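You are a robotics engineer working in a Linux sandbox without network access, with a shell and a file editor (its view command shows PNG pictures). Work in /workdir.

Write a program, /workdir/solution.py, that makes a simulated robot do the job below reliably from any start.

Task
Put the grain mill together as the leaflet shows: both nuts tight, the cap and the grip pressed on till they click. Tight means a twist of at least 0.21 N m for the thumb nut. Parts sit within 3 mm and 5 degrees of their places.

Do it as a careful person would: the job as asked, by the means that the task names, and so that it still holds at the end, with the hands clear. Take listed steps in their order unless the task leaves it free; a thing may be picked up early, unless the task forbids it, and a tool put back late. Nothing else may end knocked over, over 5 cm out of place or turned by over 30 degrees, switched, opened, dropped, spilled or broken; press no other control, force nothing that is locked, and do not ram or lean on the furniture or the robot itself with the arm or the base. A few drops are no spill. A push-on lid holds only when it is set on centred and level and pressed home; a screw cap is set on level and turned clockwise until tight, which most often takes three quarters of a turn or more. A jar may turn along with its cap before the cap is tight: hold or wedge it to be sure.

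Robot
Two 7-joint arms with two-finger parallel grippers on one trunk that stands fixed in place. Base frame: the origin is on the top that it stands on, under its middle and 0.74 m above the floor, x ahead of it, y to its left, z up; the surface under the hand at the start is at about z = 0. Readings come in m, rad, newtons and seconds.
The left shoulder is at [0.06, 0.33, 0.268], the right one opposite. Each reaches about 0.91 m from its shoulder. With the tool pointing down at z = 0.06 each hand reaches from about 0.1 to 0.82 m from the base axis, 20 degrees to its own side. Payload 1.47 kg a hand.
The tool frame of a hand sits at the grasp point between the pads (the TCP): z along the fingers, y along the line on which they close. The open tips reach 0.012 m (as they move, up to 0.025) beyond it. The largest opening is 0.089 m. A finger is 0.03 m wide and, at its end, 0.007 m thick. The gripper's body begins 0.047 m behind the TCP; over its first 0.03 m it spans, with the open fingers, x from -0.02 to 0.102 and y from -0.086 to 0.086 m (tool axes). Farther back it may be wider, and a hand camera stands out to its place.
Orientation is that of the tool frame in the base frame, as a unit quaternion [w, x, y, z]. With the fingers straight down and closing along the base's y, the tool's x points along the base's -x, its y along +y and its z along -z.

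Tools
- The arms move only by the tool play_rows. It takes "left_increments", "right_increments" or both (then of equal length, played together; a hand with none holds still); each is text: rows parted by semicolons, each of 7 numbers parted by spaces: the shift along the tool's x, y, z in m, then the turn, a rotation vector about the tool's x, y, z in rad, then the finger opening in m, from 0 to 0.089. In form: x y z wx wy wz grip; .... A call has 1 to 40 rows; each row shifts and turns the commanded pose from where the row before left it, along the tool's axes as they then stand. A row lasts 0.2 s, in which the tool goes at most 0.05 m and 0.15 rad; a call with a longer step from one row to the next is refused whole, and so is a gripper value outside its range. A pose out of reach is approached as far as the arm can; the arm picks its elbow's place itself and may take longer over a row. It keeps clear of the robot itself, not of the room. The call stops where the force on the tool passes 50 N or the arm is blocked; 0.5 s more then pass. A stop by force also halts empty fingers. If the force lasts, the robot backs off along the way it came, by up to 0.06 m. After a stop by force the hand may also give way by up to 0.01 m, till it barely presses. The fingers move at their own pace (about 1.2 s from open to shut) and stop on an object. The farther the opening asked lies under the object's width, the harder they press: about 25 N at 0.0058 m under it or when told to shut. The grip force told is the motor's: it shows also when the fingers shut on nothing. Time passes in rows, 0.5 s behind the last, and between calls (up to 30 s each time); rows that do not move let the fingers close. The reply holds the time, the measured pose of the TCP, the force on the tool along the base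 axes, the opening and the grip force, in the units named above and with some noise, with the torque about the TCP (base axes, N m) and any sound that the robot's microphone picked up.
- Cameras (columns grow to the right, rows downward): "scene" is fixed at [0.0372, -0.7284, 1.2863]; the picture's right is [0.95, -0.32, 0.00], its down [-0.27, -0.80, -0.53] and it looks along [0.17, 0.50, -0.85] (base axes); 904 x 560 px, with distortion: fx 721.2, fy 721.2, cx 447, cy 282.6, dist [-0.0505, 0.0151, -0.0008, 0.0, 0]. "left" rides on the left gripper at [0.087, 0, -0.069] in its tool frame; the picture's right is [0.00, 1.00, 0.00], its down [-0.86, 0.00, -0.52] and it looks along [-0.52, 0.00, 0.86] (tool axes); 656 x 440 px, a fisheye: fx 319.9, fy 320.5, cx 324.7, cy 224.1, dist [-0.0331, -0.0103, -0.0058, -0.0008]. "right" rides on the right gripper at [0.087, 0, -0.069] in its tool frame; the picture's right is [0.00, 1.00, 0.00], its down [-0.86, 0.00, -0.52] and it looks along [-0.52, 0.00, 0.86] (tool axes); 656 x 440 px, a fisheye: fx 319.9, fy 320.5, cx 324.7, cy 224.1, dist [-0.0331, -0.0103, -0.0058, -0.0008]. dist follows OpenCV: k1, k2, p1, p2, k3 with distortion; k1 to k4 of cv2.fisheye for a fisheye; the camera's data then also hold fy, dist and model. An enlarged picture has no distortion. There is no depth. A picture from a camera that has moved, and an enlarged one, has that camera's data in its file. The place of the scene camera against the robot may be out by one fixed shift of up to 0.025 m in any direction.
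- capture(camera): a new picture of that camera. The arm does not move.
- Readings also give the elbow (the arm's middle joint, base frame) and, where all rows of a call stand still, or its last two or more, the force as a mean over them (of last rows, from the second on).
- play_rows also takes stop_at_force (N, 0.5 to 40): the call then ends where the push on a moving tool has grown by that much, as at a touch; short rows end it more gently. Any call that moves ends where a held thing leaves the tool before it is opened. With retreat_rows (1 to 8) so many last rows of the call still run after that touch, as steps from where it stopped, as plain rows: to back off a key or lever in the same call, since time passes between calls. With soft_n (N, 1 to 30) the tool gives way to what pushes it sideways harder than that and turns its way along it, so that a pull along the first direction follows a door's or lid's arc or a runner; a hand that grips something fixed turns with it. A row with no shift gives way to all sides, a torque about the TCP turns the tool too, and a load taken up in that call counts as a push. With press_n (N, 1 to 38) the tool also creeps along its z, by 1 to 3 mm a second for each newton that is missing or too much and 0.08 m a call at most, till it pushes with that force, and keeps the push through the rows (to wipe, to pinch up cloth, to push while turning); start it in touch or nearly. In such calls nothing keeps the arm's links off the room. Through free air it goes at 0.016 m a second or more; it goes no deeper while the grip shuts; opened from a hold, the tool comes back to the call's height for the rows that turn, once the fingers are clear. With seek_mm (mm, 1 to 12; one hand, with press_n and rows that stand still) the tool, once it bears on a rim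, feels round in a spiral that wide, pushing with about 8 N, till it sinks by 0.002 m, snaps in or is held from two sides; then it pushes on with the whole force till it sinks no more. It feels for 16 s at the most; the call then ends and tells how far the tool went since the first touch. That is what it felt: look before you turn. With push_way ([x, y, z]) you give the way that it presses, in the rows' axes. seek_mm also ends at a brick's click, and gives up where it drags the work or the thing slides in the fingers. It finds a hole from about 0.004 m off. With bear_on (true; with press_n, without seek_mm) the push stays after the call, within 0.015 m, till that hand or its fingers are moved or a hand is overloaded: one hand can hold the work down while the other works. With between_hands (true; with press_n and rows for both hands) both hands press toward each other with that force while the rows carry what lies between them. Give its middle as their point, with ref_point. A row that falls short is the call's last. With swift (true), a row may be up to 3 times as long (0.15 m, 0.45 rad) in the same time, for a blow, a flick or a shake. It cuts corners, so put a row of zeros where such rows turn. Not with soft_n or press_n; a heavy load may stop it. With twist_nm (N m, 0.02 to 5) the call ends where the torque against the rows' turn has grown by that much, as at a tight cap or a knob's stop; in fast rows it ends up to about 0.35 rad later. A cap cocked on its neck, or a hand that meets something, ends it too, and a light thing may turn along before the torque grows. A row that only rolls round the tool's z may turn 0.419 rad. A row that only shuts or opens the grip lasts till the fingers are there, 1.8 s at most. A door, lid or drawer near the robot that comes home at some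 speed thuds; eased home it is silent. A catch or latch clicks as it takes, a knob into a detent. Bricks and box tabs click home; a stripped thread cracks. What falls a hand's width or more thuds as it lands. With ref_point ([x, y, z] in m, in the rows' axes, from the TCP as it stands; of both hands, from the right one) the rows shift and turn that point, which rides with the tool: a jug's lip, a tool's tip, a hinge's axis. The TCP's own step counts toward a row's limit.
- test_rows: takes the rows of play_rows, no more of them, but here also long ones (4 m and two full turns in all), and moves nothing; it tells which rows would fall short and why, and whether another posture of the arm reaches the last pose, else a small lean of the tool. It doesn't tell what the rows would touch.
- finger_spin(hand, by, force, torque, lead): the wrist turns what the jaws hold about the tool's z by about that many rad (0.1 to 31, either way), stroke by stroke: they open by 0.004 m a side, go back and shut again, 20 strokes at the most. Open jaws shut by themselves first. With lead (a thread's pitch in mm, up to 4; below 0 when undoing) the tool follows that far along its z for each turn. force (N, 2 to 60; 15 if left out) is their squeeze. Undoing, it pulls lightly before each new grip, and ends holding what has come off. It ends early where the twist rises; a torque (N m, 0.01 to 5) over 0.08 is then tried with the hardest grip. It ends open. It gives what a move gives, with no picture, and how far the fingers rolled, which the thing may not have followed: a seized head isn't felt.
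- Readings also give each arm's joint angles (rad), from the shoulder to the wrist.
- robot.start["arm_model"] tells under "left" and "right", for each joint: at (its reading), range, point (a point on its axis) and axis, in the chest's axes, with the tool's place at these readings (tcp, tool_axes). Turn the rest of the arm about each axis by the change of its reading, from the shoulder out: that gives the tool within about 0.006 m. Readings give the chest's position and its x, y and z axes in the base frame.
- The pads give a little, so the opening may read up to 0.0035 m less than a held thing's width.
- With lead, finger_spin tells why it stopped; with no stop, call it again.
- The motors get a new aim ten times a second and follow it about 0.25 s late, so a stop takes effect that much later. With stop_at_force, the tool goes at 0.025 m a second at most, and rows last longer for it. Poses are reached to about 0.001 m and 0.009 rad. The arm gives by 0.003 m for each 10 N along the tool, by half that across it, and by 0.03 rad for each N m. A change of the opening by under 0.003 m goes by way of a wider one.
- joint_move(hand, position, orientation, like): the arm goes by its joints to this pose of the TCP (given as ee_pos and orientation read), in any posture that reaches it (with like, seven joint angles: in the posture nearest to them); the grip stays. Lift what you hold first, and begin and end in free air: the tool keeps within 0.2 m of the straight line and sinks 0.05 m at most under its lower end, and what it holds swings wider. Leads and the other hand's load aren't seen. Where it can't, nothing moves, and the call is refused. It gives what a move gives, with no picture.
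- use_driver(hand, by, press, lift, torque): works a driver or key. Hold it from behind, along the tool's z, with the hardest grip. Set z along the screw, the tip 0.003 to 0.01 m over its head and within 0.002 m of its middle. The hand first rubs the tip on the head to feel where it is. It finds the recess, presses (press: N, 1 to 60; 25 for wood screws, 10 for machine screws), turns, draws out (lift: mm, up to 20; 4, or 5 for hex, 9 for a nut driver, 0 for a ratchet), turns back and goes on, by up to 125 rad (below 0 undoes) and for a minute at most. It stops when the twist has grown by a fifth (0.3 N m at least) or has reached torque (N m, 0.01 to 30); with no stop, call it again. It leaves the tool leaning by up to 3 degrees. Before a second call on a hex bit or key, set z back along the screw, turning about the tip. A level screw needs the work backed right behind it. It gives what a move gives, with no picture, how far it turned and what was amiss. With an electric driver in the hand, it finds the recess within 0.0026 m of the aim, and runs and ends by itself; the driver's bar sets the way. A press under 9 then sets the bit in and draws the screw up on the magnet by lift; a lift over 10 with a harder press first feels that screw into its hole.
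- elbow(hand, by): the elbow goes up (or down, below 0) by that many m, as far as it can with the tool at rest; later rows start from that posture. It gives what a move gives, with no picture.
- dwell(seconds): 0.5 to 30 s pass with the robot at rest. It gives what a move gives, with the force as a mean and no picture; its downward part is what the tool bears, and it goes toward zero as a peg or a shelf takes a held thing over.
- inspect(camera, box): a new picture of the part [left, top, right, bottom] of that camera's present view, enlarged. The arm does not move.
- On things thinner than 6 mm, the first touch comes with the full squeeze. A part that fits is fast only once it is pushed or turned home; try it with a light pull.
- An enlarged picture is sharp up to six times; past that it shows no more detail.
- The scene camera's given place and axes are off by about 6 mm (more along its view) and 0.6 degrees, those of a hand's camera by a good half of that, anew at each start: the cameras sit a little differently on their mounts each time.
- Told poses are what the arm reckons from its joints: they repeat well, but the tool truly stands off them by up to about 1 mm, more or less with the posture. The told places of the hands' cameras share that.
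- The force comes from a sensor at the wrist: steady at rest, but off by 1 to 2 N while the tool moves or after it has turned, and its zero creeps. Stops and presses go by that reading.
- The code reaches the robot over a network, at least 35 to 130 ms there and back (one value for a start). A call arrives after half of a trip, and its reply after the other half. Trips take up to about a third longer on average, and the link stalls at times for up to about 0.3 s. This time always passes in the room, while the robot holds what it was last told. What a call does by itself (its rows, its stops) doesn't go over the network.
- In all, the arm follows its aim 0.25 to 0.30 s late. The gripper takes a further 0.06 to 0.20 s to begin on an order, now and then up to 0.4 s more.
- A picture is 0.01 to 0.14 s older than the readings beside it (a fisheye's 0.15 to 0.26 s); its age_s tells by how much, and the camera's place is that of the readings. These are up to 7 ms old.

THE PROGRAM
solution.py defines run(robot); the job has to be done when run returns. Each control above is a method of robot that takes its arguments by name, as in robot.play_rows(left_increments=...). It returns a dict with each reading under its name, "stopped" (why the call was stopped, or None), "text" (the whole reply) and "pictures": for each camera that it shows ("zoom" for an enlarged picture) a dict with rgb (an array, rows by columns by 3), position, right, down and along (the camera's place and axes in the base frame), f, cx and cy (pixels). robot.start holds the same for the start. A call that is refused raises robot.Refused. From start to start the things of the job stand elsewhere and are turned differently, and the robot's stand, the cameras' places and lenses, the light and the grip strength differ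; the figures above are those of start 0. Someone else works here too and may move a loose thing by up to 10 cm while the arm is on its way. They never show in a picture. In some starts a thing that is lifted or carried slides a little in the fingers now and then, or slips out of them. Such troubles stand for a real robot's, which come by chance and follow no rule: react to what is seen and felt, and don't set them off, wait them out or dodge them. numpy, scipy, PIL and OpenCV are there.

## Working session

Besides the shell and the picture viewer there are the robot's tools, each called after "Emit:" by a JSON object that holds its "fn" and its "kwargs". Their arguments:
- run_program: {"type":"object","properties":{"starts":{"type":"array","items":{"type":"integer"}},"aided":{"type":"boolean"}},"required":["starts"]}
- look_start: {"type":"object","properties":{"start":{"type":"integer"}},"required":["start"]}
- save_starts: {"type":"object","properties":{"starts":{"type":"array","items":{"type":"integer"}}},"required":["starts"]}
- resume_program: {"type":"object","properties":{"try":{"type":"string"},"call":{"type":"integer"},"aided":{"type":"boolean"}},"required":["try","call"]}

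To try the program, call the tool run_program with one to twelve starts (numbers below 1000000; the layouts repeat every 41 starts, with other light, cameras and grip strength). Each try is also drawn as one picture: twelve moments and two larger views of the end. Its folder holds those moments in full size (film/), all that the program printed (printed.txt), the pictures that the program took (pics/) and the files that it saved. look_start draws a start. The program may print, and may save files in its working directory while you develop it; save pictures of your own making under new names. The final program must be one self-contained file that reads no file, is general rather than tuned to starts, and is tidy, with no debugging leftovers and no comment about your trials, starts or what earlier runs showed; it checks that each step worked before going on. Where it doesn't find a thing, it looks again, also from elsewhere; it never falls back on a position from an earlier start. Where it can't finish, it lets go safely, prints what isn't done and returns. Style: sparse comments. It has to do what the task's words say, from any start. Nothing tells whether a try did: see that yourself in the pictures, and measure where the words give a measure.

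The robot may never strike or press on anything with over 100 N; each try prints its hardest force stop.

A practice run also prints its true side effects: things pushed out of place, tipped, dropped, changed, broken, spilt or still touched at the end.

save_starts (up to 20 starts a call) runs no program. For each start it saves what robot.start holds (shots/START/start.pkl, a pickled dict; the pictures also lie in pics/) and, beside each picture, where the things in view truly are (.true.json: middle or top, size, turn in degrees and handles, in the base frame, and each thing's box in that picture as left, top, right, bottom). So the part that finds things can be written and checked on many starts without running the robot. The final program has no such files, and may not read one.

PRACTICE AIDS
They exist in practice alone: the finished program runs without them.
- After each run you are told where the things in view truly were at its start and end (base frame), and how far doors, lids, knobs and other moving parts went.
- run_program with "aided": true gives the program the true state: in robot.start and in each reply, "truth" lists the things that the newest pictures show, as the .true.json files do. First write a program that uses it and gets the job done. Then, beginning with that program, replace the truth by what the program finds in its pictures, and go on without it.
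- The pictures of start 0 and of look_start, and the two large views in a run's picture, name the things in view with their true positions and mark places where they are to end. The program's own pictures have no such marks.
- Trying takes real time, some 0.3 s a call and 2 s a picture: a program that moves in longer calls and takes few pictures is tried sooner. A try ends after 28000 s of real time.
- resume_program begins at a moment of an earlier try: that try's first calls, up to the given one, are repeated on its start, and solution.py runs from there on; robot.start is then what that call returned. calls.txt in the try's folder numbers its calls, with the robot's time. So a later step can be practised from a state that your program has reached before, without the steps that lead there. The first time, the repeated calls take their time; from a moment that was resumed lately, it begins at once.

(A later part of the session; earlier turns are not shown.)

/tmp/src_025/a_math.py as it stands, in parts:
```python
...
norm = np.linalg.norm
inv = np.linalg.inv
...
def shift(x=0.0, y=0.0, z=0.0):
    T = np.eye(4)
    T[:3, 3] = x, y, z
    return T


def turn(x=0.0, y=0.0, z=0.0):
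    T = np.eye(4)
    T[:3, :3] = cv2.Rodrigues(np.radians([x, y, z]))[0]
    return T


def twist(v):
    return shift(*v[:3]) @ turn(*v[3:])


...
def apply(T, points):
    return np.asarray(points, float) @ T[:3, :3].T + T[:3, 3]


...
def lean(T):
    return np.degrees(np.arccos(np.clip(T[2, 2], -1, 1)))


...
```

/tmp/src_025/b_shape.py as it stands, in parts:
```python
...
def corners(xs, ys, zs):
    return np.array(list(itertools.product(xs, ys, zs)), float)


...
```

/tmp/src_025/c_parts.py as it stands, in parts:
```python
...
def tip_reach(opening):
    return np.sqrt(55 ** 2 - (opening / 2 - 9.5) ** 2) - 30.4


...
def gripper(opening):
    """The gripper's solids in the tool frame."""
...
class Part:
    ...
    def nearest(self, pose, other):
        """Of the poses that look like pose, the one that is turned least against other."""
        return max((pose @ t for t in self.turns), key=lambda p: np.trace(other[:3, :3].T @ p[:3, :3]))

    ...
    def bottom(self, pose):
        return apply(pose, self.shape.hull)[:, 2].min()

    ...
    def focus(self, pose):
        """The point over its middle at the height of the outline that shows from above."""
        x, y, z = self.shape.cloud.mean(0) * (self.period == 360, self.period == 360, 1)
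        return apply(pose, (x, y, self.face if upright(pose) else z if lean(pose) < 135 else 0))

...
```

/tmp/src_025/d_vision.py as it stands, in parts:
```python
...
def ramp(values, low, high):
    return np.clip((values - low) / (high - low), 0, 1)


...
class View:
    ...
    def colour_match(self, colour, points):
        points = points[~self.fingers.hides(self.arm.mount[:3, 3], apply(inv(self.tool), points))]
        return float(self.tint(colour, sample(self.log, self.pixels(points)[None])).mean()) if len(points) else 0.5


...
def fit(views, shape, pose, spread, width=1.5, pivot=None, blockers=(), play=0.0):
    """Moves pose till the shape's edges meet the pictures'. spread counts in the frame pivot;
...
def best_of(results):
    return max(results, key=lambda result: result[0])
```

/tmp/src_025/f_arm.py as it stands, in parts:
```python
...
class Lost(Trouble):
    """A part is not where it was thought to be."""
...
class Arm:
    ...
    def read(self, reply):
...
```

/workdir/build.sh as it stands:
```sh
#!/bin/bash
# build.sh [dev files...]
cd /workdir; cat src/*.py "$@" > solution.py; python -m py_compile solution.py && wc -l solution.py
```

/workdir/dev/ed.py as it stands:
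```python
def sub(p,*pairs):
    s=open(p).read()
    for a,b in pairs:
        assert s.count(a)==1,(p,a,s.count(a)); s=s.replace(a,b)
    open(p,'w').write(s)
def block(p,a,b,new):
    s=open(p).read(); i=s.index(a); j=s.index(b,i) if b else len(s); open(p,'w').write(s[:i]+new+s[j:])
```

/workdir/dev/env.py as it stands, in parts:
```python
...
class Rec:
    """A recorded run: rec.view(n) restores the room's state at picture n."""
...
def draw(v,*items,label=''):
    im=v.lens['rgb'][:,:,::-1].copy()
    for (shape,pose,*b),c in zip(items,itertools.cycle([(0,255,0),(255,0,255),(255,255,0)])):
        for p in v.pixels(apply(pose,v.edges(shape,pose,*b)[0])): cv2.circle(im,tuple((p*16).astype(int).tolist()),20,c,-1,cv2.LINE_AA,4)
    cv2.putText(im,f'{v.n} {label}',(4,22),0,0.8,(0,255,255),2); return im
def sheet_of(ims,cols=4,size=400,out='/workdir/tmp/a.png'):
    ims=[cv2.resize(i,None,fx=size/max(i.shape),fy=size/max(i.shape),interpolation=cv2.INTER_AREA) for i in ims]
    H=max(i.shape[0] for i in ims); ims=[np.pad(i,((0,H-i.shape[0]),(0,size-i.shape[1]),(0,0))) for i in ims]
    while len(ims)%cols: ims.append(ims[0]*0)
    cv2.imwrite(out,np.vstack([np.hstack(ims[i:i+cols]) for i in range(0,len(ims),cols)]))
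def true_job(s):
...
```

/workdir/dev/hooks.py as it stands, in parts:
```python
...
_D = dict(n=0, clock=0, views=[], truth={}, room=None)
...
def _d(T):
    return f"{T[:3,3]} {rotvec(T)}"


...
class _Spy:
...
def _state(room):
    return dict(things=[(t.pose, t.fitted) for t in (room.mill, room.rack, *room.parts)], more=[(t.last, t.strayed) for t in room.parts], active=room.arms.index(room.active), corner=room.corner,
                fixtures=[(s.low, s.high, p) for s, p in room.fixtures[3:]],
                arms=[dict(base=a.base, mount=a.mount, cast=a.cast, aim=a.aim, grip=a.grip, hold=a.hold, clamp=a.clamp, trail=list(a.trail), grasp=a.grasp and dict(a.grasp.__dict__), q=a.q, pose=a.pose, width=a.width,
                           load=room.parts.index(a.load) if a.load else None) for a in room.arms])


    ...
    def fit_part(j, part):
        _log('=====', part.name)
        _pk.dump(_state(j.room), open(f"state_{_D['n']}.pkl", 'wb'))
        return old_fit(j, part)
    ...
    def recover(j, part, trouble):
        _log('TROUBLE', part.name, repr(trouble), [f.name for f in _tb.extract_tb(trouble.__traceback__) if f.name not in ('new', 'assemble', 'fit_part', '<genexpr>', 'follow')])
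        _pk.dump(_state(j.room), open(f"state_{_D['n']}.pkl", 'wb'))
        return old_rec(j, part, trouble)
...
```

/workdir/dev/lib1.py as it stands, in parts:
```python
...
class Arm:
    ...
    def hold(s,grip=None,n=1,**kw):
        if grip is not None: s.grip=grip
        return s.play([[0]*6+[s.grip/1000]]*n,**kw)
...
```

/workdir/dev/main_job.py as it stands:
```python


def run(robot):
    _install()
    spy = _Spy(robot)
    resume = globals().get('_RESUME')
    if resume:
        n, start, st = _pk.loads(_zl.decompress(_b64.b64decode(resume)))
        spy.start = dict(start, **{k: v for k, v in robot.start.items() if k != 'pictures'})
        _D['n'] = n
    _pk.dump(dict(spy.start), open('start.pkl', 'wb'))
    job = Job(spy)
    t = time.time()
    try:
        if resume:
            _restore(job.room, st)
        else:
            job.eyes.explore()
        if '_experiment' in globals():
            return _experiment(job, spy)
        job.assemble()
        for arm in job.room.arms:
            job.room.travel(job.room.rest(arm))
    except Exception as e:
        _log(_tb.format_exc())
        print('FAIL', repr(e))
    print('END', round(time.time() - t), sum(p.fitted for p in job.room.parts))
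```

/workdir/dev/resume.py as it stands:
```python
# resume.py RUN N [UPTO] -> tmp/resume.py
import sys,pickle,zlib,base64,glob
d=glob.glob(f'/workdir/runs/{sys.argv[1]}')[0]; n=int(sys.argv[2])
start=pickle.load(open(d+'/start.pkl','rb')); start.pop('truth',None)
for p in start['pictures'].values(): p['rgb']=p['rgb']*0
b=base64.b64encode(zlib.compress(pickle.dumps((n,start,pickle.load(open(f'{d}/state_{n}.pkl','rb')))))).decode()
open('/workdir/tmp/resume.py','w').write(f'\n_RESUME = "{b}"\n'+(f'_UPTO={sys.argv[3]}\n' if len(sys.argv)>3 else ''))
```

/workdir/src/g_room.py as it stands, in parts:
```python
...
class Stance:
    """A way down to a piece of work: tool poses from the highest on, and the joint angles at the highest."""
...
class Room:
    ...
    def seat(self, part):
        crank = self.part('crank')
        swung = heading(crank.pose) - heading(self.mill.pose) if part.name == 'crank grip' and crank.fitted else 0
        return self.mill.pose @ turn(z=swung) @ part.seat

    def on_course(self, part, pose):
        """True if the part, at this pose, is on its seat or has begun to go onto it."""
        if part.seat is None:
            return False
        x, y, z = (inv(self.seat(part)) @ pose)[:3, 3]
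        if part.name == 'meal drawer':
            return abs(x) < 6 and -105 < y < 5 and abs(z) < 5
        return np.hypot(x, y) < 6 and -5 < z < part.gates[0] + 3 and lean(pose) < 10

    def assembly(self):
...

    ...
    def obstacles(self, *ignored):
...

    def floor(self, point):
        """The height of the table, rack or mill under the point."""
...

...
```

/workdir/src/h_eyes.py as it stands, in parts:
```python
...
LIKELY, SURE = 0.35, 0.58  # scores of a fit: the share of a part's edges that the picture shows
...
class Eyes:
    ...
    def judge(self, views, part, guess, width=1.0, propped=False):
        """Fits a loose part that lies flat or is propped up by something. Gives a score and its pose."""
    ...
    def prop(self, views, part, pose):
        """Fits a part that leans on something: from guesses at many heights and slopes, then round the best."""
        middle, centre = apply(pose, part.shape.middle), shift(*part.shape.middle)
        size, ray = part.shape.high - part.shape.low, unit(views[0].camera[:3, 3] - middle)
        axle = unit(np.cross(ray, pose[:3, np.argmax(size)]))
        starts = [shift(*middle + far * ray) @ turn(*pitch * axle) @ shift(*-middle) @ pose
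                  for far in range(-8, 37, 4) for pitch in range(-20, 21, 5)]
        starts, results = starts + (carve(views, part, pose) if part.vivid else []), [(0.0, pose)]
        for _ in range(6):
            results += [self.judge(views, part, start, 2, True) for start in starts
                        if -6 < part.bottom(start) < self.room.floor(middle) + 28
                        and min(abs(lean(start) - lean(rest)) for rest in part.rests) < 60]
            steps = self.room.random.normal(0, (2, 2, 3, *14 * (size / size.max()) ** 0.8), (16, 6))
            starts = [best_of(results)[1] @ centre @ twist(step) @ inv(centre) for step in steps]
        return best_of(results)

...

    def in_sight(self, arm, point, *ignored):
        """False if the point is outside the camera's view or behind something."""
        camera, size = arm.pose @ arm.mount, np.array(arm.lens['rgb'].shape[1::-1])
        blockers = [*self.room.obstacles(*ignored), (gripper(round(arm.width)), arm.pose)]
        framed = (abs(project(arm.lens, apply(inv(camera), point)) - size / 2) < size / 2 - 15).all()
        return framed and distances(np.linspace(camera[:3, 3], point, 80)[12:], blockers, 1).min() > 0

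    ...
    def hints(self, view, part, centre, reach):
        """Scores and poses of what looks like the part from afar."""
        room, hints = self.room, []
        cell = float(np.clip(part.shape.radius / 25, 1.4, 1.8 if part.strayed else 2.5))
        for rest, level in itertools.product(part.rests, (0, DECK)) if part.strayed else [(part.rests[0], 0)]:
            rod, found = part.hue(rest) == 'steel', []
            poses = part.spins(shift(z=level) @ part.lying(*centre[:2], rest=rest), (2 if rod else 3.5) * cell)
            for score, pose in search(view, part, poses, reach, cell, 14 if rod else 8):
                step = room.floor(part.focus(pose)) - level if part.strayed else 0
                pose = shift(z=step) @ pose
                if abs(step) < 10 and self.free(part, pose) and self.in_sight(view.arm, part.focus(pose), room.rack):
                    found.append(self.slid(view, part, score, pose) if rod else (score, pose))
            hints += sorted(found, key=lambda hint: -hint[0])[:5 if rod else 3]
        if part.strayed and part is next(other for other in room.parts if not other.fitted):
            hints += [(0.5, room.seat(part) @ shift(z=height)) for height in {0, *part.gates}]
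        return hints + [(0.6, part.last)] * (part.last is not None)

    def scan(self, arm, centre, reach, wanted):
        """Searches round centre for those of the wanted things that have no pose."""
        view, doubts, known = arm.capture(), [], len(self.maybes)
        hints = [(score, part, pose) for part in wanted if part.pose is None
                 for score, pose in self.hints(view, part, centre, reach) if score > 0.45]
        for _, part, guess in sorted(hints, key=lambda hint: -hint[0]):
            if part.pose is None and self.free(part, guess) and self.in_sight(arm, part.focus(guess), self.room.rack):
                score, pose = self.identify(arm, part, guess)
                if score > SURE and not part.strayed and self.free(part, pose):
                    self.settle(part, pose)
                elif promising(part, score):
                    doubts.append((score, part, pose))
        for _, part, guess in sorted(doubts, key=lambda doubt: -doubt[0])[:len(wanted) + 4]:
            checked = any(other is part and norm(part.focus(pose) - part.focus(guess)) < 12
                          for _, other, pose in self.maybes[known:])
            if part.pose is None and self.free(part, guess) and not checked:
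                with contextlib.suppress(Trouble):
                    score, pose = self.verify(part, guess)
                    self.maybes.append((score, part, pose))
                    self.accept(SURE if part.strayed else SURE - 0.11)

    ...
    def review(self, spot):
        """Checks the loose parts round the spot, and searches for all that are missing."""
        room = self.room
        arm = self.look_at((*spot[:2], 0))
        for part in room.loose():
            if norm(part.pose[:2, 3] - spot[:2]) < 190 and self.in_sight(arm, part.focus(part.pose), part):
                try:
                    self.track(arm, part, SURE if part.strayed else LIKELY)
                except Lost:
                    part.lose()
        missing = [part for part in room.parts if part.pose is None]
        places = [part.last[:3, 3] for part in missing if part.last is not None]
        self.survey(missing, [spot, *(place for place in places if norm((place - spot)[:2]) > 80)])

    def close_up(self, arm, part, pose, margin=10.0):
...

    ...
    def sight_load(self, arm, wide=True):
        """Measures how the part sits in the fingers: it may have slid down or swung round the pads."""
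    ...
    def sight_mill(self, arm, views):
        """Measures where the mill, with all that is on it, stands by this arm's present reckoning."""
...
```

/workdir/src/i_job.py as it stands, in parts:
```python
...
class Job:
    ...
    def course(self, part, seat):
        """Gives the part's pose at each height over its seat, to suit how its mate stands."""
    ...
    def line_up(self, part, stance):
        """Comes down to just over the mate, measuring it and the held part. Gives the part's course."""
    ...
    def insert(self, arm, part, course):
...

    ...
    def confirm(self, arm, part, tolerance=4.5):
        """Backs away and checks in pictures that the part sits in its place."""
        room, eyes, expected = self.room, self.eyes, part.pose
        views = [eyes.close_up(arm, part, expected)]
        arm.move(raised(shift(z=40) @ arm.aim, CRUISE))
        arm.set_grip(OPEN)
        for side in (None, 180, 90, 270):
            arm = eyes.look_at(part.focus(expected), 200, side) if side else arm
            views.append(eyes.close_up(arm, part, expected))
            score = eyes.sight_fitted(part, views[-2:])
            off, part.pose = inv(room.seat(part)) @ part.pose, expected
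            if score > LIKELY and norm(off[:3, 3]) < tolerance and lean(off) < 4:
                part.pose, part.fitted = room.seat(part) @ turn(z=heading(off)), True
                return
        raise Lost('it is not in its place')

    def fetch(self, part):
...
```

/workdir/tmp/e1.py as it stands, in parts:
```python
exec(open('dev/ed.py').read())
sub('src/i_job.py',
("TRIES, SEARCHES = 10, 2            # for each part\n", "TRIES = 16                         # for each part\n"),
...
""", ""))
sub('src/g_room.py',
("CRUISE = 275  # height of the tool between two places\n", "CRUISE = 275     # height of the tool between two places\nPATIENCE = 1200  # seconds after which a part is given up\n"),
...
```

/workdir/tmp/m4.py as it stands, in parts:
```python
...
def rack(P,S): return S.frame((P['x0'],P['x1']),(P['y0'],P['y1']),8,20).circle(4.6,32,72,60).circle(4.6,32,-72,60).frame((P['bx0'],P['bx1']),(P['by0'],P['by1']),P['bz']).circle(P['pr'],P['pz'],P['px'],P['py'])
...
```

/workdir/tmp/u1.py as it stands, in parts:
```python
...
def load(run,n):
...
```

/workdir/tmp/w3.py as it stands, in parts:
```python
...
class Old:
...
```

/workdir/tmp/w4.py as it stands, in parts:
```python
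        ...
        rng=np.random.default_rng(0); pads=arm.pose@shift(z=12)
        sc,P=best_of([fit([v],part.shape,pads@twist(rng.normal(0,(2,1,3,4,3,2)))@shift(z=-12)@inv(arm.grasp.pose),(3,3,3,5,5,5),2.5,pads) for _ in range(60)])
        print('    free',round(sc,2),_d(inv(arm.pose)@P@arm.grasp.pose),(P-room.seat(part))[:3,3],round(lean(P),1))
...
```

View /workdir/tmp/a.png

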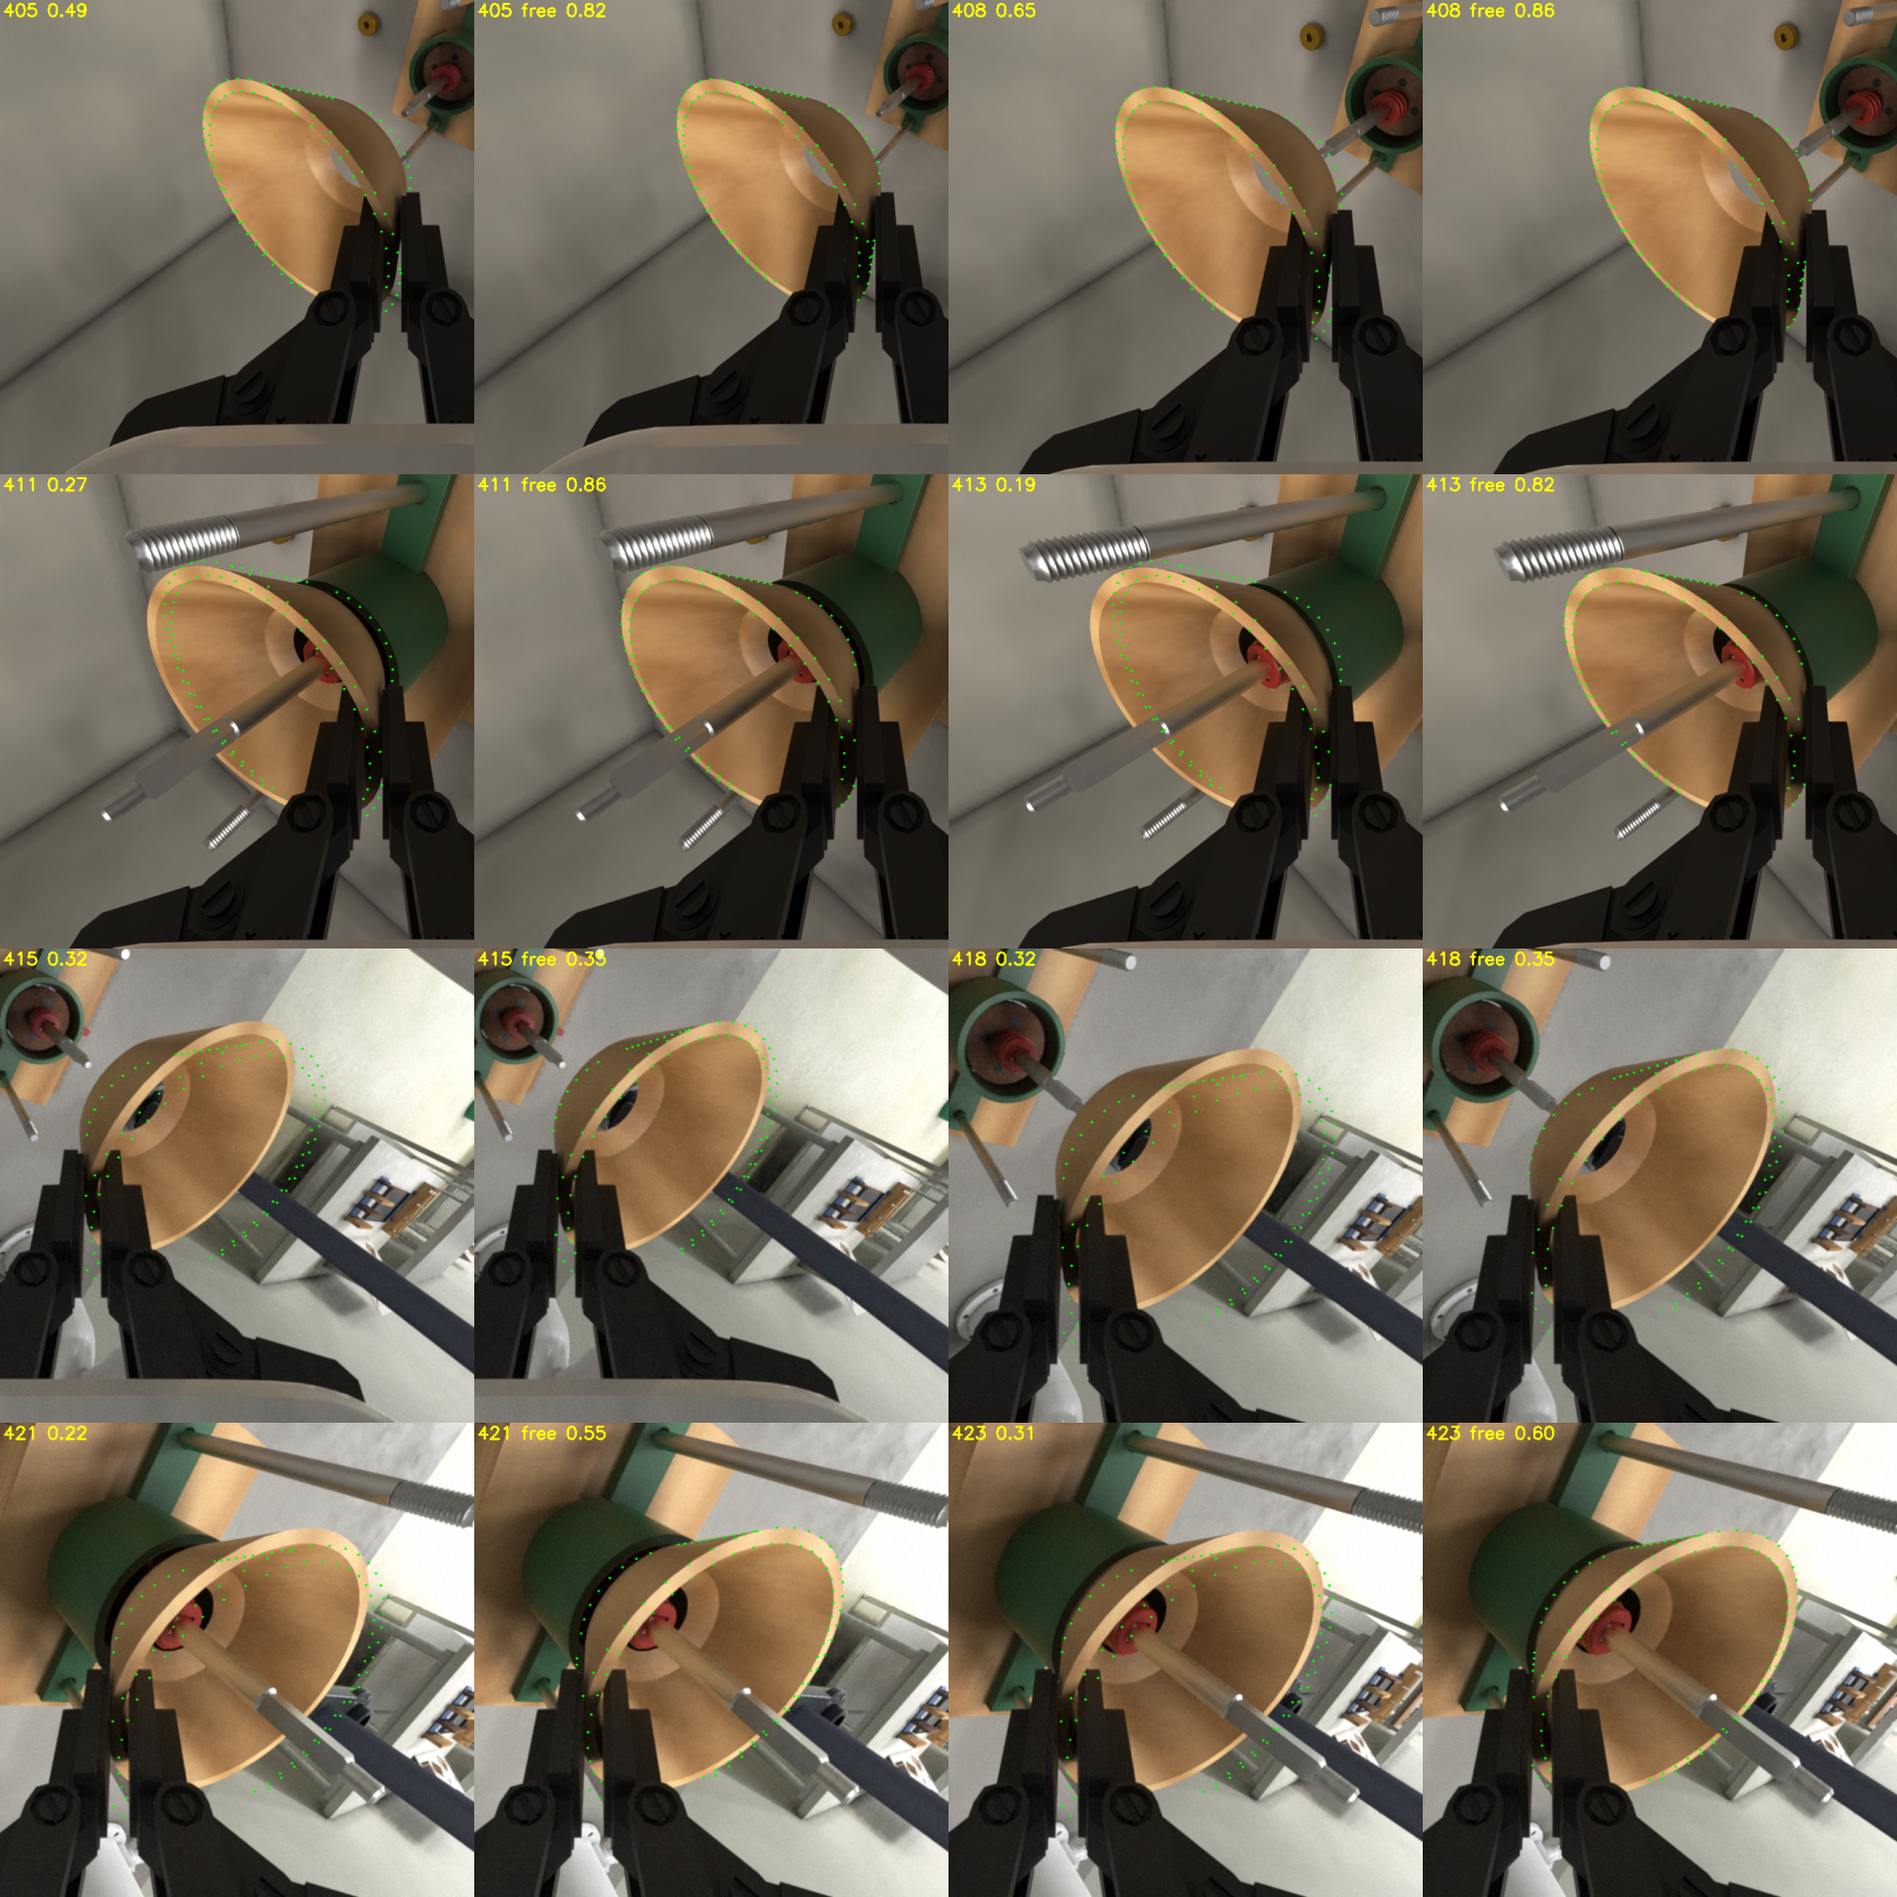

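```bash
cd /workdir && cat > tmp/e2.py <<'EOF'
exec(open('dev/ed.py').read())
block('src/h_eyes.py','    def sight_load(','    def sight_mill(','''    def sight_load(self, arm, wide=True):
        """Measures how the part sits in the fingers: it may have slid down, swung round the pads or, if it is
        held by one side, sagged round the tips."""
        part, lopsided = arm.load, abs(apply(arm.hold, arm.load.shape.middle)[1]) > 20
        view = self.close_up(arm, part, arm.pose @ arm.hold)
        pads = shift(z=tip_reach(arm.width) if lopsided else 12)
        spread = (0.7, 0.3, 0.7, 2 if lopsided else 0.3, 1.5, 1.0)
        step = min(4.0, np.degrees(2.5 / norm(apply(arm.hold, part.shape.hull), axis=1).max()))

        def attempt(slide, swing, sag=0):
            start = arm.pose @ pads @ turn(x=sag) @ shift(*slide) @ turn(y=swing) @ inv(pads) @ arm.hold
            score, pose = fit([view], part.shape, start, spread, 1.2 + lopsided, arm.pose @ pads)
            if part.vivid and norm(slide) > 7:
                score -= 0.2 * ramp(view.colour_match(part.colour, apply(pose, part.probes)), 0.8, 0.4)
            return score - 0.03 * slide.any() - 0.015 * min(2, abs(swing) / step), pose

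        drops, swings = np.arange(0, 10, 3)[:, None] * arm.pose[2, :3] * (-1, 0, -1), np.arange(-2, 3) * step
        near = itertools.product(apply(turn(y=-45), corners(range(-6, 7, 2), (0,), (-2.5, 0, 2.5))), swings)
        far = [*itertools.product(corners(range(-15, 16, 3), (0,), range(0, 25, 3)), 2 * swings),
               *itertools.product(drops, np.arange(-24, 25, 1.5 * step)),
               *itertools.product(drops, swings, (-8, -4, 4, 8))]
        sagged = itertools.product(corners((0,), (0,), range(-6, 19, 3)), swings[::2], range(-24, 25, 3))
        score, pose = best_of(itertools.starmap(attempt, itertools.product(drops, swings)))
        stages = [(sagged, SURE + 0.15, 0)] * int(lopsided) + [(near, SURE + 0.08, 0.04), (far, SURE, 0.06)] * wide
        for moves, enough, margin in stages:
            if score < enough:
                better, moved = best_of(itertools.starmap(attempt, moves))
                score, pose = best_of([(score, pose), (better - margin, moved)])
        if score > LIKELY:
            arm.hold = inv(arm.pose) @ pose
        return score

''')
EOF
python tmp/e2.py && sed -i 's/pads@twist(rng.normal(0,(2,1,3,4,3,2)))@shift(z=-12)@inv(arm.grasp.pose)/pads@twist(rng.normal(0,(2,1,2,2,2,2)))@shift(z=-12)@arm.hold/; s/^        ims.append(draw(v,(part.shape,P).*$//' tmp/w4.py && python tmp/w4.py
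```

```text
[3, 5, 7, 9, 11, 13, 15] left [ 3.18 -2.8   3.58] [0.04 0.28 0.  ] (358.96 -14.91 0.08 h-90.0 l0.0)
[20, 22, 24, 26, 28, 30, 32] right [ 2.47  2.43 -1.  ] [ 0.24 -0.08  0.11] (357.65 -16.57 0.02 h-90.0 l0.1)
405 0.79 [ 0.19 -2.4   5.06] [-5.76 -1.17  0.09] rel seat [ -0.78   1.36 165.91] 5.8 4.4
    free 0.83 [ 0.59 -2.4   4.99] [-5.79 -1.38 -0.28] [ -0.83   1.33 165.95] 5.9
408 0.86 [ 0.2  -2.35  4.98] [-5.57 -1.18  0.09] rel seat [  4.24   2.32 127.16] 1.6 0.2
    free 0.87 [-0.87 -2.33  5.  ] [-5.54 -0.62  1.16] [  4.26   2.32 127.15] 1.7
411 0.85 [ 0.16 -0.82  4.99] [-0.81 -1.19  0.14] rel seat [6.85 3.3  6.28] 5.6 5.1
    free 0.86 [ 1.44 -0.84  5.08] [-0.78 -1.82 -1.17] [6.88 3.35 6.25] 5.7
413 0.82 [ 0.12 -0.29  4.97] [ 0.74 -1.2   0.12] rel seat [7.52 1.9  5.65] 14.1 0.3
    free 0.85 [-2.11 -0.32  4.94] [ 0.73 -0.14  2.41] [7.52 1.88 5.66] 14.2
[3, 5, 7, 9, 11, 13, 15] left [ 1.12 -2.   -0.59] [ 0.13  0.28 -0.2 ] (258.25 -65.40 -0.26 h-89.8 l0.2)
[19, 21, 23, 25, 27, 29, 31] right [1.91 0.54 0.22] [-0.19 -0.21 -0.07] (259.06 -65.14 -0.07 h-90.1 l0.0)
415 0.75 [ 0.22  1.5  12.26] [ 5.03  2.67 -0.3 ] rel seat [  0.37  -2.57 159.01] 5.3 5.6
    free 0.8 [ 1.11  1.53 12.34] [5.01 2.17 0.6 ] [  0.24  -2.59 158.94] 5.3
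418 0.78 [ 0.23  1.57 12.44] [ 4.92  2.64 -0.29] rel seat [ -3.83   0.48 126.6 ] 1.5 0.2
    free 0.79 [ 1.4   1.53 12.39] [4.9  2.04 0.83] [ -3.81   0.47 126.61] 1.4
421 0.75 [ 0.22  0.62 12.55] [-0.07  2.16 -0.37] rel seat [-6.19 -0.92  7.23] 4.4 6.2
    free 0.75 [ 0.14  0.62 12.56] [-0.08  2.18 -0.43] [-6.2  -0.91  7.23] 4.4
423 0.7 [ 0.16  0.3  12.36] [-1.8   1.39 -0.38] rel seat [-6.34 -1.53  5.43] 10.4 6.4
    free 0.73 [ 3.06  0.37 12.38] [-1.81  0.    2.47] [-6.4  -1.57  5.44] 10.5
```

View /workdir/tmp/a.png

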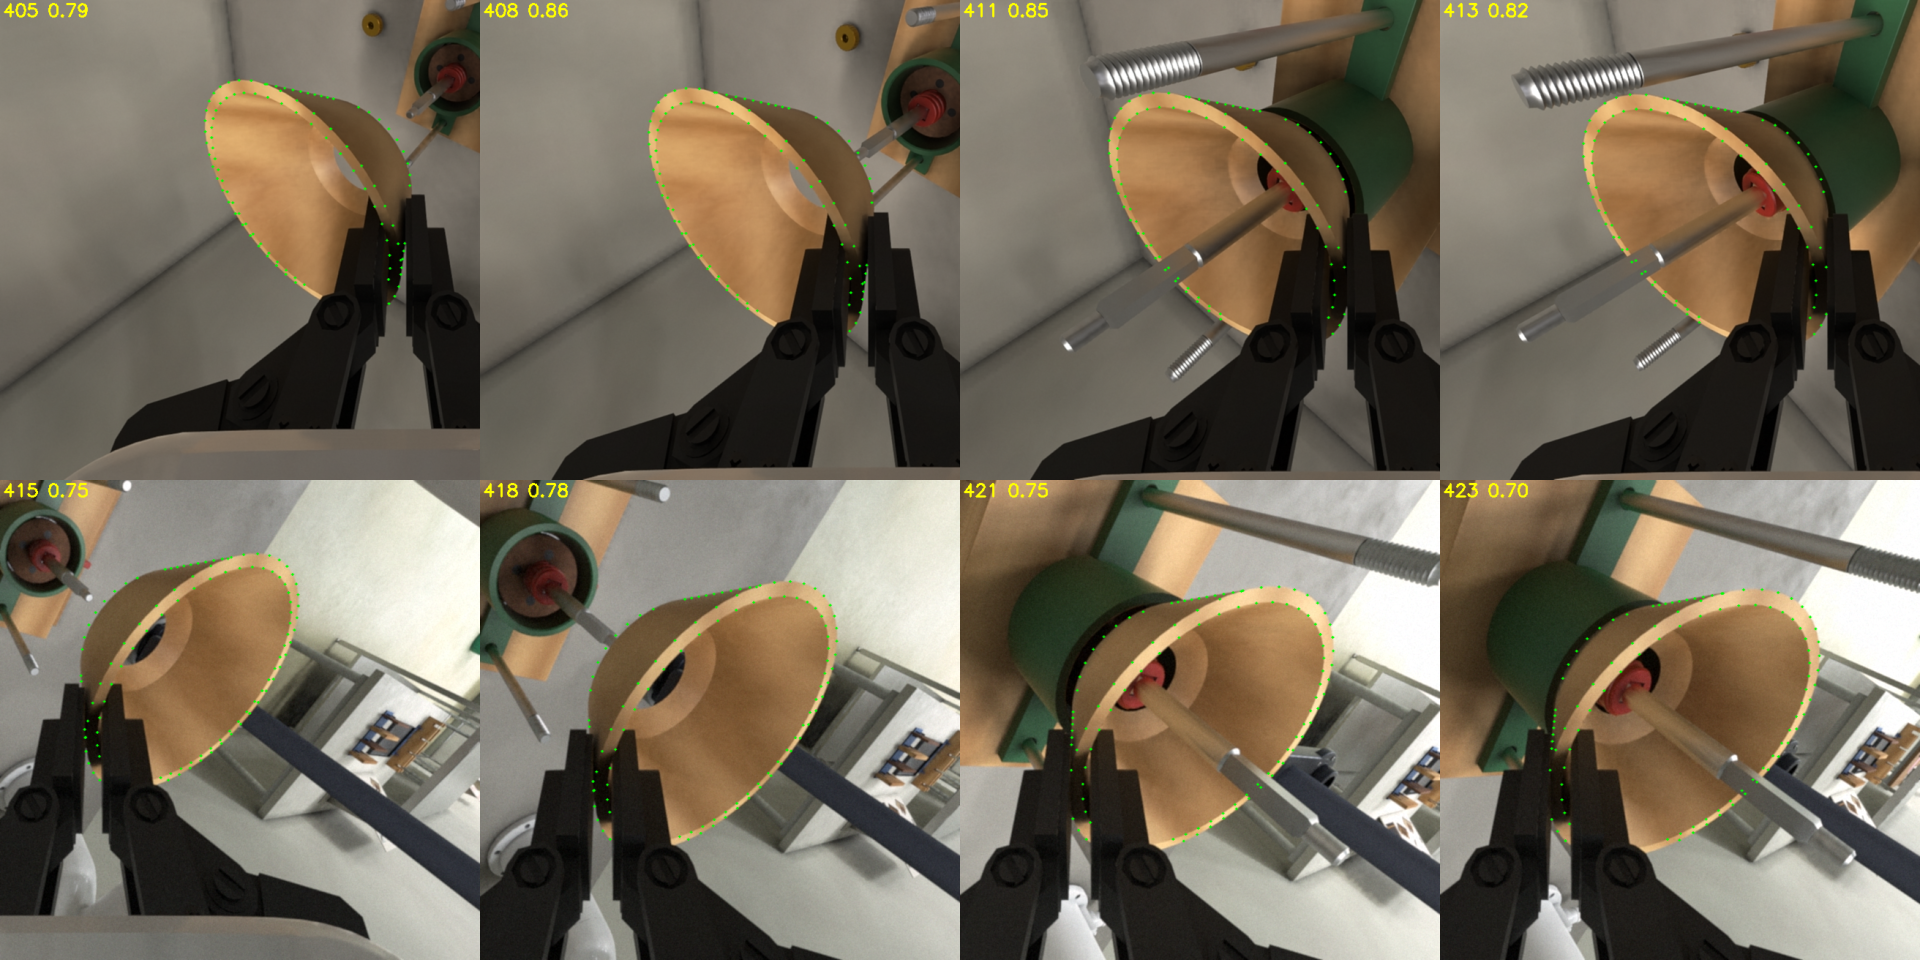

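```bash
cd /workdir && cat > tmp/e3.py <<'EOF'
exec(open('dev/ed.py').read())
sub('src/h_eyes.py',
("swings[::2], range(-24, 25, 3))","swings[::2], range(-12, 13, 3))"),
("""                        if -6 < part.bottom(start) < self.room.floor(middle) + 28
""","""                        if self.room.on_course(part, start) or -6 < part.bottom(start) < self.room.floor(middle) + 28
"""),
('''    def in_sight(self, arm, point, *ignored):
        """False if the point is outside the camera's view or behind something."""
        camera, size = arm.pose @ arm.mount, np.array(arm.lens['rgb'].shape[1::-1])
        blockers = [*self.room.obstacles(*ignored), (gripper(round(arm.width)), arm.pose)]
''','''    def in_sight(self, arm, part, pose, *ignored):
        """False if the part, at this pose, is outside the camera's view or behind something."""
        camera, size, point = arm.pose @ arm.mount, np.array(arm.lens['rgb'].shape[1::-1]), part.focus(pose)
        mates = self.room.assembly() if self.room.on_course(part, pose) else ()
        blockers = [*self.room.obstacles(part, *mates, *ignored), (gripper(round(arm.width)), arm.pose)]
'''),
("self.in_sight(view.arm, part.focus(pose), room.rack)","self.in_sight(view.arm, part, pose, room.rack)"),
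("self.in_sight(arm, part.focus(guess), self.room.rack)","self.in_sight(arm, part, guess, self.room.rack)"),
("self.in_sight(arm, part.focus(part.pose), part)","self.in_sight(arm, part, part.pose)"))
sub('src/i_job.py',
("""        raise Lost('it is not in its place')
""","""        score, pose = eyes.prop(views[2:], part, expected)
        part.pose = pose if score > SURE else expected
        raise Lost('it is not in its place')
"""))
EOF
python tmp/e3.py; grep -n "in_sight" src/*.py; cat > tmp/w5.py <<'EOF'
exec(open('tmp/w3.py').read())
ims=[]
for run,st,ns,later in (('026_start23',23,(422,424,428),(437,439,448,450)),('026_start27',27,(432,434,437),(444,446,455,457))):
    o=Old(run,st); room=o.room; part=room.parts[7]; room.mill.pose=room.arms[0].base
    for p in room.parts[:7]: p.pose,p.fitted=room.seat(p),True
    def best_view(n,w=89):
        vs=[o.view(n,a,w) for a in room.arms]; print(n,[round(v.grain,4) for v in vs][:1], [round(fit([v],room.mill.shape,v.arm.base,(.5,.5,.5,.05,.05,.2),1,blockers=[(part.shape,room.seat(part)),*room.obstacles(room.mill)])[0],2) for v in vs])
        return max(vs,key=lambda v: fit([v],room.mill.shape,v.arm.base,(.5,.5,.5,.05,.05,.2),1,blockers=[(part.shape,room.seat(part)),*room.obstacles(room.mill)])[0])
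    views=[best_view(n) for n in ns]
    for k in range(4):
        t=time.time(); s,P=o.eyes.prop(views,part,room.seat(part)@turn(z=50*k)); print('prop',round(s,2),(P-room.seat(part))[:3,3],round(lean(P),1),apply(P,part.shape.middle),round(time.time()-t,1))
    ims+=[draw(v,(part.shape,P),label=f'{s:.2f}') for v in views[:2]]
    for n in later:
        v=best_view(n,89 if n in later[::2] else 21); o.eyes.close_up=lambda *a: v; part.pose=P
        print(n,v.arm.side,round(o.eyes.judge([v],part,P,1.5)[0],2))
        if n in later[1::2]: ims.append(draw(v,(part.shape,o.eyes.judge([v],part,P,1.5)[1])))
for p in room.parts: print(p.name,max(abs(apply(inv(g.pose),p.shape.middle)[1]) for g in (*p.grasps,*p.holds)).round(),end='; ')
sheet_of(ims,cols=4,size=400)
EOF
python tmp/w5.py
```

```text
src/h_eyes.py:203:    def in_sight(self, arm, part, pose, *ignored):
src/h_eyes.py:228:                if abs(step) < 10 and self.free(part, pose) and self.in_sight(view.arm, part, pose, room.rack):
src/h_eyes.py:241:            if part.pose is None and self.free(part, guess) and self.in_sight(arm, part, guess, self.room.rack):
src/h_eyes.py:294:            if norm(part.pose[:2, 3] - spot[:2]) < 190 and self.in_sight(arm, part, part.pose):
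[3, 5, 7, 9, 11, 13, 15] left [ 3.18 -2.8   3.58] [0.04 0.28 0.  ] (358.96 -14.91 0.08 h-90.0 l0.0)
[20, 22, 24, 26, 28, 30, 32] right [ 2.47  2.43 -1.  ] [ 0.24 -0.08  0.11] (357.65 -16.57 0.02 h-90.0 l0.1)
422 [0.0173] [0.77, 0.31]
424 [0.0139] [0.82, 0.2]
428 [0.0272] [0.55, 0.81]
prop 0.86 [4.91 1.53 4.47] 8.0 [360.99 -14.7  135.33] 2.8
prop 0.86 [4.96 1.52 4.66] 8.0 [361.03 -14.71 135.51] 2.9
prop 0.86 [4.98 1.55 4.64] 8.0 [361.05 -14.68 135.49] 2.8
prop 0.86 [4.95 1.54 4.29] 8.0 [361.03 -14.69 135.14] 2.9
437 [0.0334] [0.42, 0.78]
437 right 0.87
439 [0.0411] [0.28, 0.67]
439 right 0.72
448 [0.0153] [0.78, 0.4]
448 left 0.95
450 [0.0183] [0.78, 0.32]
450 left 0.83
[3, 5, 7, 9, 11, 13, 15] left [ 1.12 -2.   -0.59] [ 0.13  0.28 -0.2 ] (258.25 -65.40 -0.26 h-89.8 l0.2)
[19, 21, 23, 25, 27, 29, 31] right [1.91 0.54 0.22] [-0.19 -0.21 -0.07] (259.06 -65.14 -0.07 h-90.1 l0.0)
432 [0.0306] [0.69, 0.2]
434 [0.0255] [0.75, 0.43]
437 [0.0157] [0.23, 0.8]
prop 0.79 [-6.47 -2.33  4.65] 9.5 [255.71 -66.46 135.07] 1.9
prop 0.82 [-6.55 -2.36  4.67] 9.5 [255.66 -66.49 135.1 ] 2.5
prop 0.83 [-6.53 -2.39  4.72] 9.5 [255.68 -66.49 135.14] 1.7
prop 0.83 [-6.52 -2.37  4.93] 9.5 [255.69 -66.48 135.35] 2.7
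444 [0.0195] [0.17, 0.76]
444 right 0.88
446 [0.0252] [0.22, 0.83]
446 right 0.71
455 [0.0313] [0.78, 0.23]
455 left 0.76
457 [0.0387] [0.69, 0.24]
457 left 0.67
meal drawer 38.0; bearing bush 0.0; bed stone 0.0; spindle 0.0; runner stone 0.0; feed worm 0.0; stone case 0.0; grain hopper 36.0; pillar 0.0; pillar 0.0; bridge bar 0.0; thumb nut 0.0; thumb nut 0.0; crank 37.0; spindle cap 0.0; crank grip 0.0; 
```

```bash
cd /workdir && cat > tmp/e4.py <<'EOF'
exec(open('dev/ed.py').read())
sub('src/h_eyes.py',("(sagged, SURE + 0.15, 0)] * int(lopsided)","(sagged, SURE + 0.12, 0.03)] * int(lopsided)"))
sub('src/g_room.py',("""        x, y, z = (inv(self.seat(part)) @ pose)[:3, 3]
""","""        (x, y, z), waist = apply(inv(self.seat(part)) @ pose, corners((0,), (0,), (0, part.shape.middle[2])))
"""),("return np.hypot(x, y) < 6 and -5 < z < part.gates[0] + 3 and lean(pose) < 10","return min(np.hypot(x, y), norm(waist[:2])) < 6 and -5 < z < part.gates[0] + 3 and lean(pose) < 14"))
EOF
python tmp/e4.py; cat > tmp/w6.py <<'EOF'
exec(open('dev/env.py').read())
import re
for d in sorted(glob.glob('runs/02[3-5]_*'))[int(sys.argv[1])::2]:
    if d[-2:] in ('90','96') or d.endswith('024_start85'): continue
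    lines=[(int(m[1]),float(m[2]),np.array(m[3].split(),float),np.array(m[4].split(),float)) for m in (re.match(r'\[(\d+) \d+s\] sight_load (\S+) \[(.*?)\] \[(.*?)\]',l) for l in open(d+'/log.txt',errors='ignore')) if m]
    rec=Rec(d[5:])
    for n,s0,t0,r0 in lines:
        a=rec.v[n]['state']['arms'][rec.v[n]['side']=='right']; part=rec.room.parts[a['load']]
        if abs(apply(a['hold'],part.shape.middle)[1])<=20: continue
        v=rec.view(n); arm=v.arm; rec.eyes.close_up=lambda *a: v
        t=time.time(); s=rec.eyes.sight_load(arm); old=twist(np.r_[t0,r0])@inv(arm.grasp.pose); D=inv(old)@arm.hold
        if norm(D[:3,3])>0.45 or s<s0-0.03 or part.name!='grain hopper': print(d[5:],n,part.name,s0,round(s,2),D[:3,3],round(lean(D),1),round(time.time()-t,1),flush=True)
EOF
(timeout 200 python tmp/w6.py 0 > tmp/w6a.txt & timeout 200 python tmp/w6.py 1 > tmp/w6b.txt; wait); cat tmp/w6a.txt tmp/w6b.txt
```

```text
023_start44 91 meal drawer 0.74 0.74 [ 0.04 -0.05  0.01] 0.1 0.2
023_start44 110 meal drawer 0.71 0.7 [-0.22  0.23  0.06] 0.3 2.1
023_start44 112 meal drawer 0.67 0.68 [-0.22  0.3   0.43] 0.6 3.0
023_start44 138 meal drawer 0.79 0.81 [-0.05  0.99  0.27] 0.5 13.2
023_start44 158 meal drawer 0.85 0.86 [ 0.21 -0.13 -0.12] 0.7 0.2
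023_start44 160 meal drawer 0.89 0.9 [-0.06  0.02  0.03] 0.2 0.2
024_start84 197 meal drawer 0.6 0.78 [ 0.23  4.58 -0.29] 0.5 4.6
024_start84 199 meal drawer 0.68 0.68 [ 0.02 -0.03 -0.01] 0.1 3.4
024_start88 112 crank 0.72 0.71 [-0.17 -0.13 -0.2 ] 1.3 0.3
024_start88 385 grain hopper 0.58 0.87 [ 0.81  0.71 -1.25] 1.2 0.3
024_start88 388 grain hopper 0.6 0.83 [ 0.73  0.72 -1.34] 1.1 0.3
025_start85 106 meal drawer 0.76 0.75 [ 0.12 -0.03  0.02] 0.3 0.2
025_start85 125 meal drawer 0.72 0.72 [-0.33  0.33  0.23] 0.6 0.2
025_start85 127 meal drawer 0.71 0.72 [-0.24  0.31  0.13] 0.5 0.2
025_start95 419 grain hopper 0.74 0.85 [-0.65 -0.25 -0.32] 0.2 0.3
025_start97 103 crank 0.67 0.69 [-0.24  0.11 -0.19] 0.7 3.8
023_start52 381 grain hopper 0.54 0.84 [ 0.83  0.11 -1.1 ] 1.2 0.3
023_start52 384 grain hopper 0.68 0.84 [ 0.88 -0.29  0.51] 0.4 0.3
023_start54 326 grain hopper 0.54 0.82 [-0.71 -0.14  0.94] 1.0 0.3
023_start56 95 crank 0.68 0.7 [-0.37  0.01 -0.32] 0.5 0.3
023_start60 123 meal drawer 0.84 0.84 [-0.12  0.05  0.11] 0.3 0.2
023_start60 125 meal drawer 0.85 0.85 [-0.01 -0.    0.01] 0.0 0.3
024_start83 720 crank 0.74 0.71 [-0.21  7.14 -2.12] 3.9 0.3
024_start83 741 crank 0.68 0.67 [-0.09 -0.2  -0.12] 0.4 4.3
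025_start101 125 meal drawer 0.87 0.89 [-0.25  0.08  0.2 ] 0.5 0.2
025_start101 127 meal drawer 0.93 0.94 [ 0.01  0.01 -0.  ] 0.1 0.2
025_start98 839 crank 0.78 0.78 [ 0.1  -0.01  0.02] 0.2 0.3
```

```bash
cd /workdir && cat > tmp/w7.py <<'EOF'
exec(open('tmp/w3.py').read())
import zlib,base64
out={}
for run,st,cases,pic in (('026_start23',23,(403,410,428),405),('026_start27',27,(413,420,437),415)):
    o=Old(run,st); room=o.room; part=room.parts[7]; room.mill.pose=room.arms[0].base; tj=true_job(st).room
    room.rack.pose=tj.rack.pose
    for p,q in zip(room.parts,tj.parts): p.pose=q.pose
    for p in room.parts[:7]: p.pose,p.fitted=room.seat(p),True
    if st==27:
        room.parts[11].pose=shift(514,322); room.parts[15].pose=shift(305,114)
    clocks={int(l.split()[0]):float(l.split()[1]) for l in open(f'runs/{run}/calls.txt') if l[0].isdigit()}
    arm=room.arms[0]; v=o.view(pic,arm,8); part.last=part.pose
    arm.grasp=max(part.grasps,key=lambda g: v.colour_match('wood',apply(arm.pose@inv(g.pose),part.probes))); arm.hold=inv(arm.grasp.pose); arm.clamp=8.0
    for n in cases:
        arm.load=part if n!=cases[-1] else None; part.pose=room.seat(part)
        S=_state(room)
        for a in S['arms']:
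            for k in ('aim','q','pose','width'): a.pop(k)
        S['arms'][0]['grip']=0.0 if arm.load else 89.0; S['active']=int(n==cases[-1])
        start=pickle.load(open(f'shots/{st}/start.pkl','rb')); start.pop('truth',None)
        for p in start['pictures'].values(): p['rgb']=p['rgb']*0
        out[clocks[n]]=base64.b64encode(zlib.compress(pickle.dumps((n,start,S)))).decode()
open('tmp/resume.py','w').write(f'\n_ALL = {out!r}\n'+'''
_run = run
def run(robot):
    globals()['_RESUME'] = _ALL[min(_ALL, key=lambda c: abs(c - robot.start['clock']))]
    _run(robot)
def _experiment(job, spy):
    room = job.room; part = room.parts[7]; arm = room.active
    room.stance = Stance(0, arm, arm.pose[None], arm.q)
    try:
        if _D['n'] in (403, 413):
            way = part.nearest(room.seat(part), arm.pose @ arm.hold)
            job.insert(arm, part, job.line_up(part, Stance(0, arm, np.array([way @ arm.grasp.pose]), arm.q)))
        elif _D['n'] in (410, 420):
            job.eyes.sight_load(arm)
            job.insert(arm, part, job.course(part, part.nearest(room.seat(part), arm.pose @ arm.hold)))
        job.confirm(arm, part)
    except job.mishaps as e:
        trouble = e
        for _ in range(3):
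            try:
                job.recover(part, trouble); job.fit_part(part); break
            except job.mishaps as e:
                trouble = e
    print('fitted', part.fitted)
''')
print(list(out))
rec=Rec('024_start83'); v=rec.view(720); arm=v.arm; rec.eyes.close_up=lambda *a: v; h=arm.hold; s=rec.eyes.sight_load(arm); print(s,_d(arm.hold@arm.grasp.pose))
sheet_of([draw(v,(arm.load.shape,arm.pose@arm.hold))],cols=1,size=700)
EOF
python tmp/w7.py && grep -a '^\[720 ' runs/024_start83/log.txt | cut -c1-120; ./build.sh dev/hooks.py dev/main_job.py tmp/resume.py
```

```text
[3, 5, 7, 9, 11, 13, 15] left [ 3.18 -2.8   3.58] [0.04 0.28 0.  ] (358.96 -14.91 0.08 h-90.0 l0.0)
[20, 22, 24, 26, 28, 30, 32] right [ 2.47  2.43 -1.  ] [ 0.24 -0.08  0.11] (357.65 -16.57 0.02 h-90.0 l0.1)
[3, 5, 7, 9, 11, 13, 15] left [ 1.12 -2.   -0.59] [ 0.13  0.28 -0.2 ] (258.25 -65.40 -0.26 h-89.8 l0.2)
[19, 21, 23, 25, 27, 29, 31] right [1.91 0.54 0.22] [-0.19 -0.21 -0.07] (259.06 -65.14 -0.07 h-90.1 l0.0)
[727.8, 754.5, 790.5, 743.5, 780.2, 805.0]
0.7062103012980545 [-3.29  0.16  0.16] [ 0.43  4.4  -0.55]
[720 1288s] sight_load 0.74 [-6.81 -0.16  6.36] [-0.31  0.51 -0.73] w 22.0
2323 solution.py
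```

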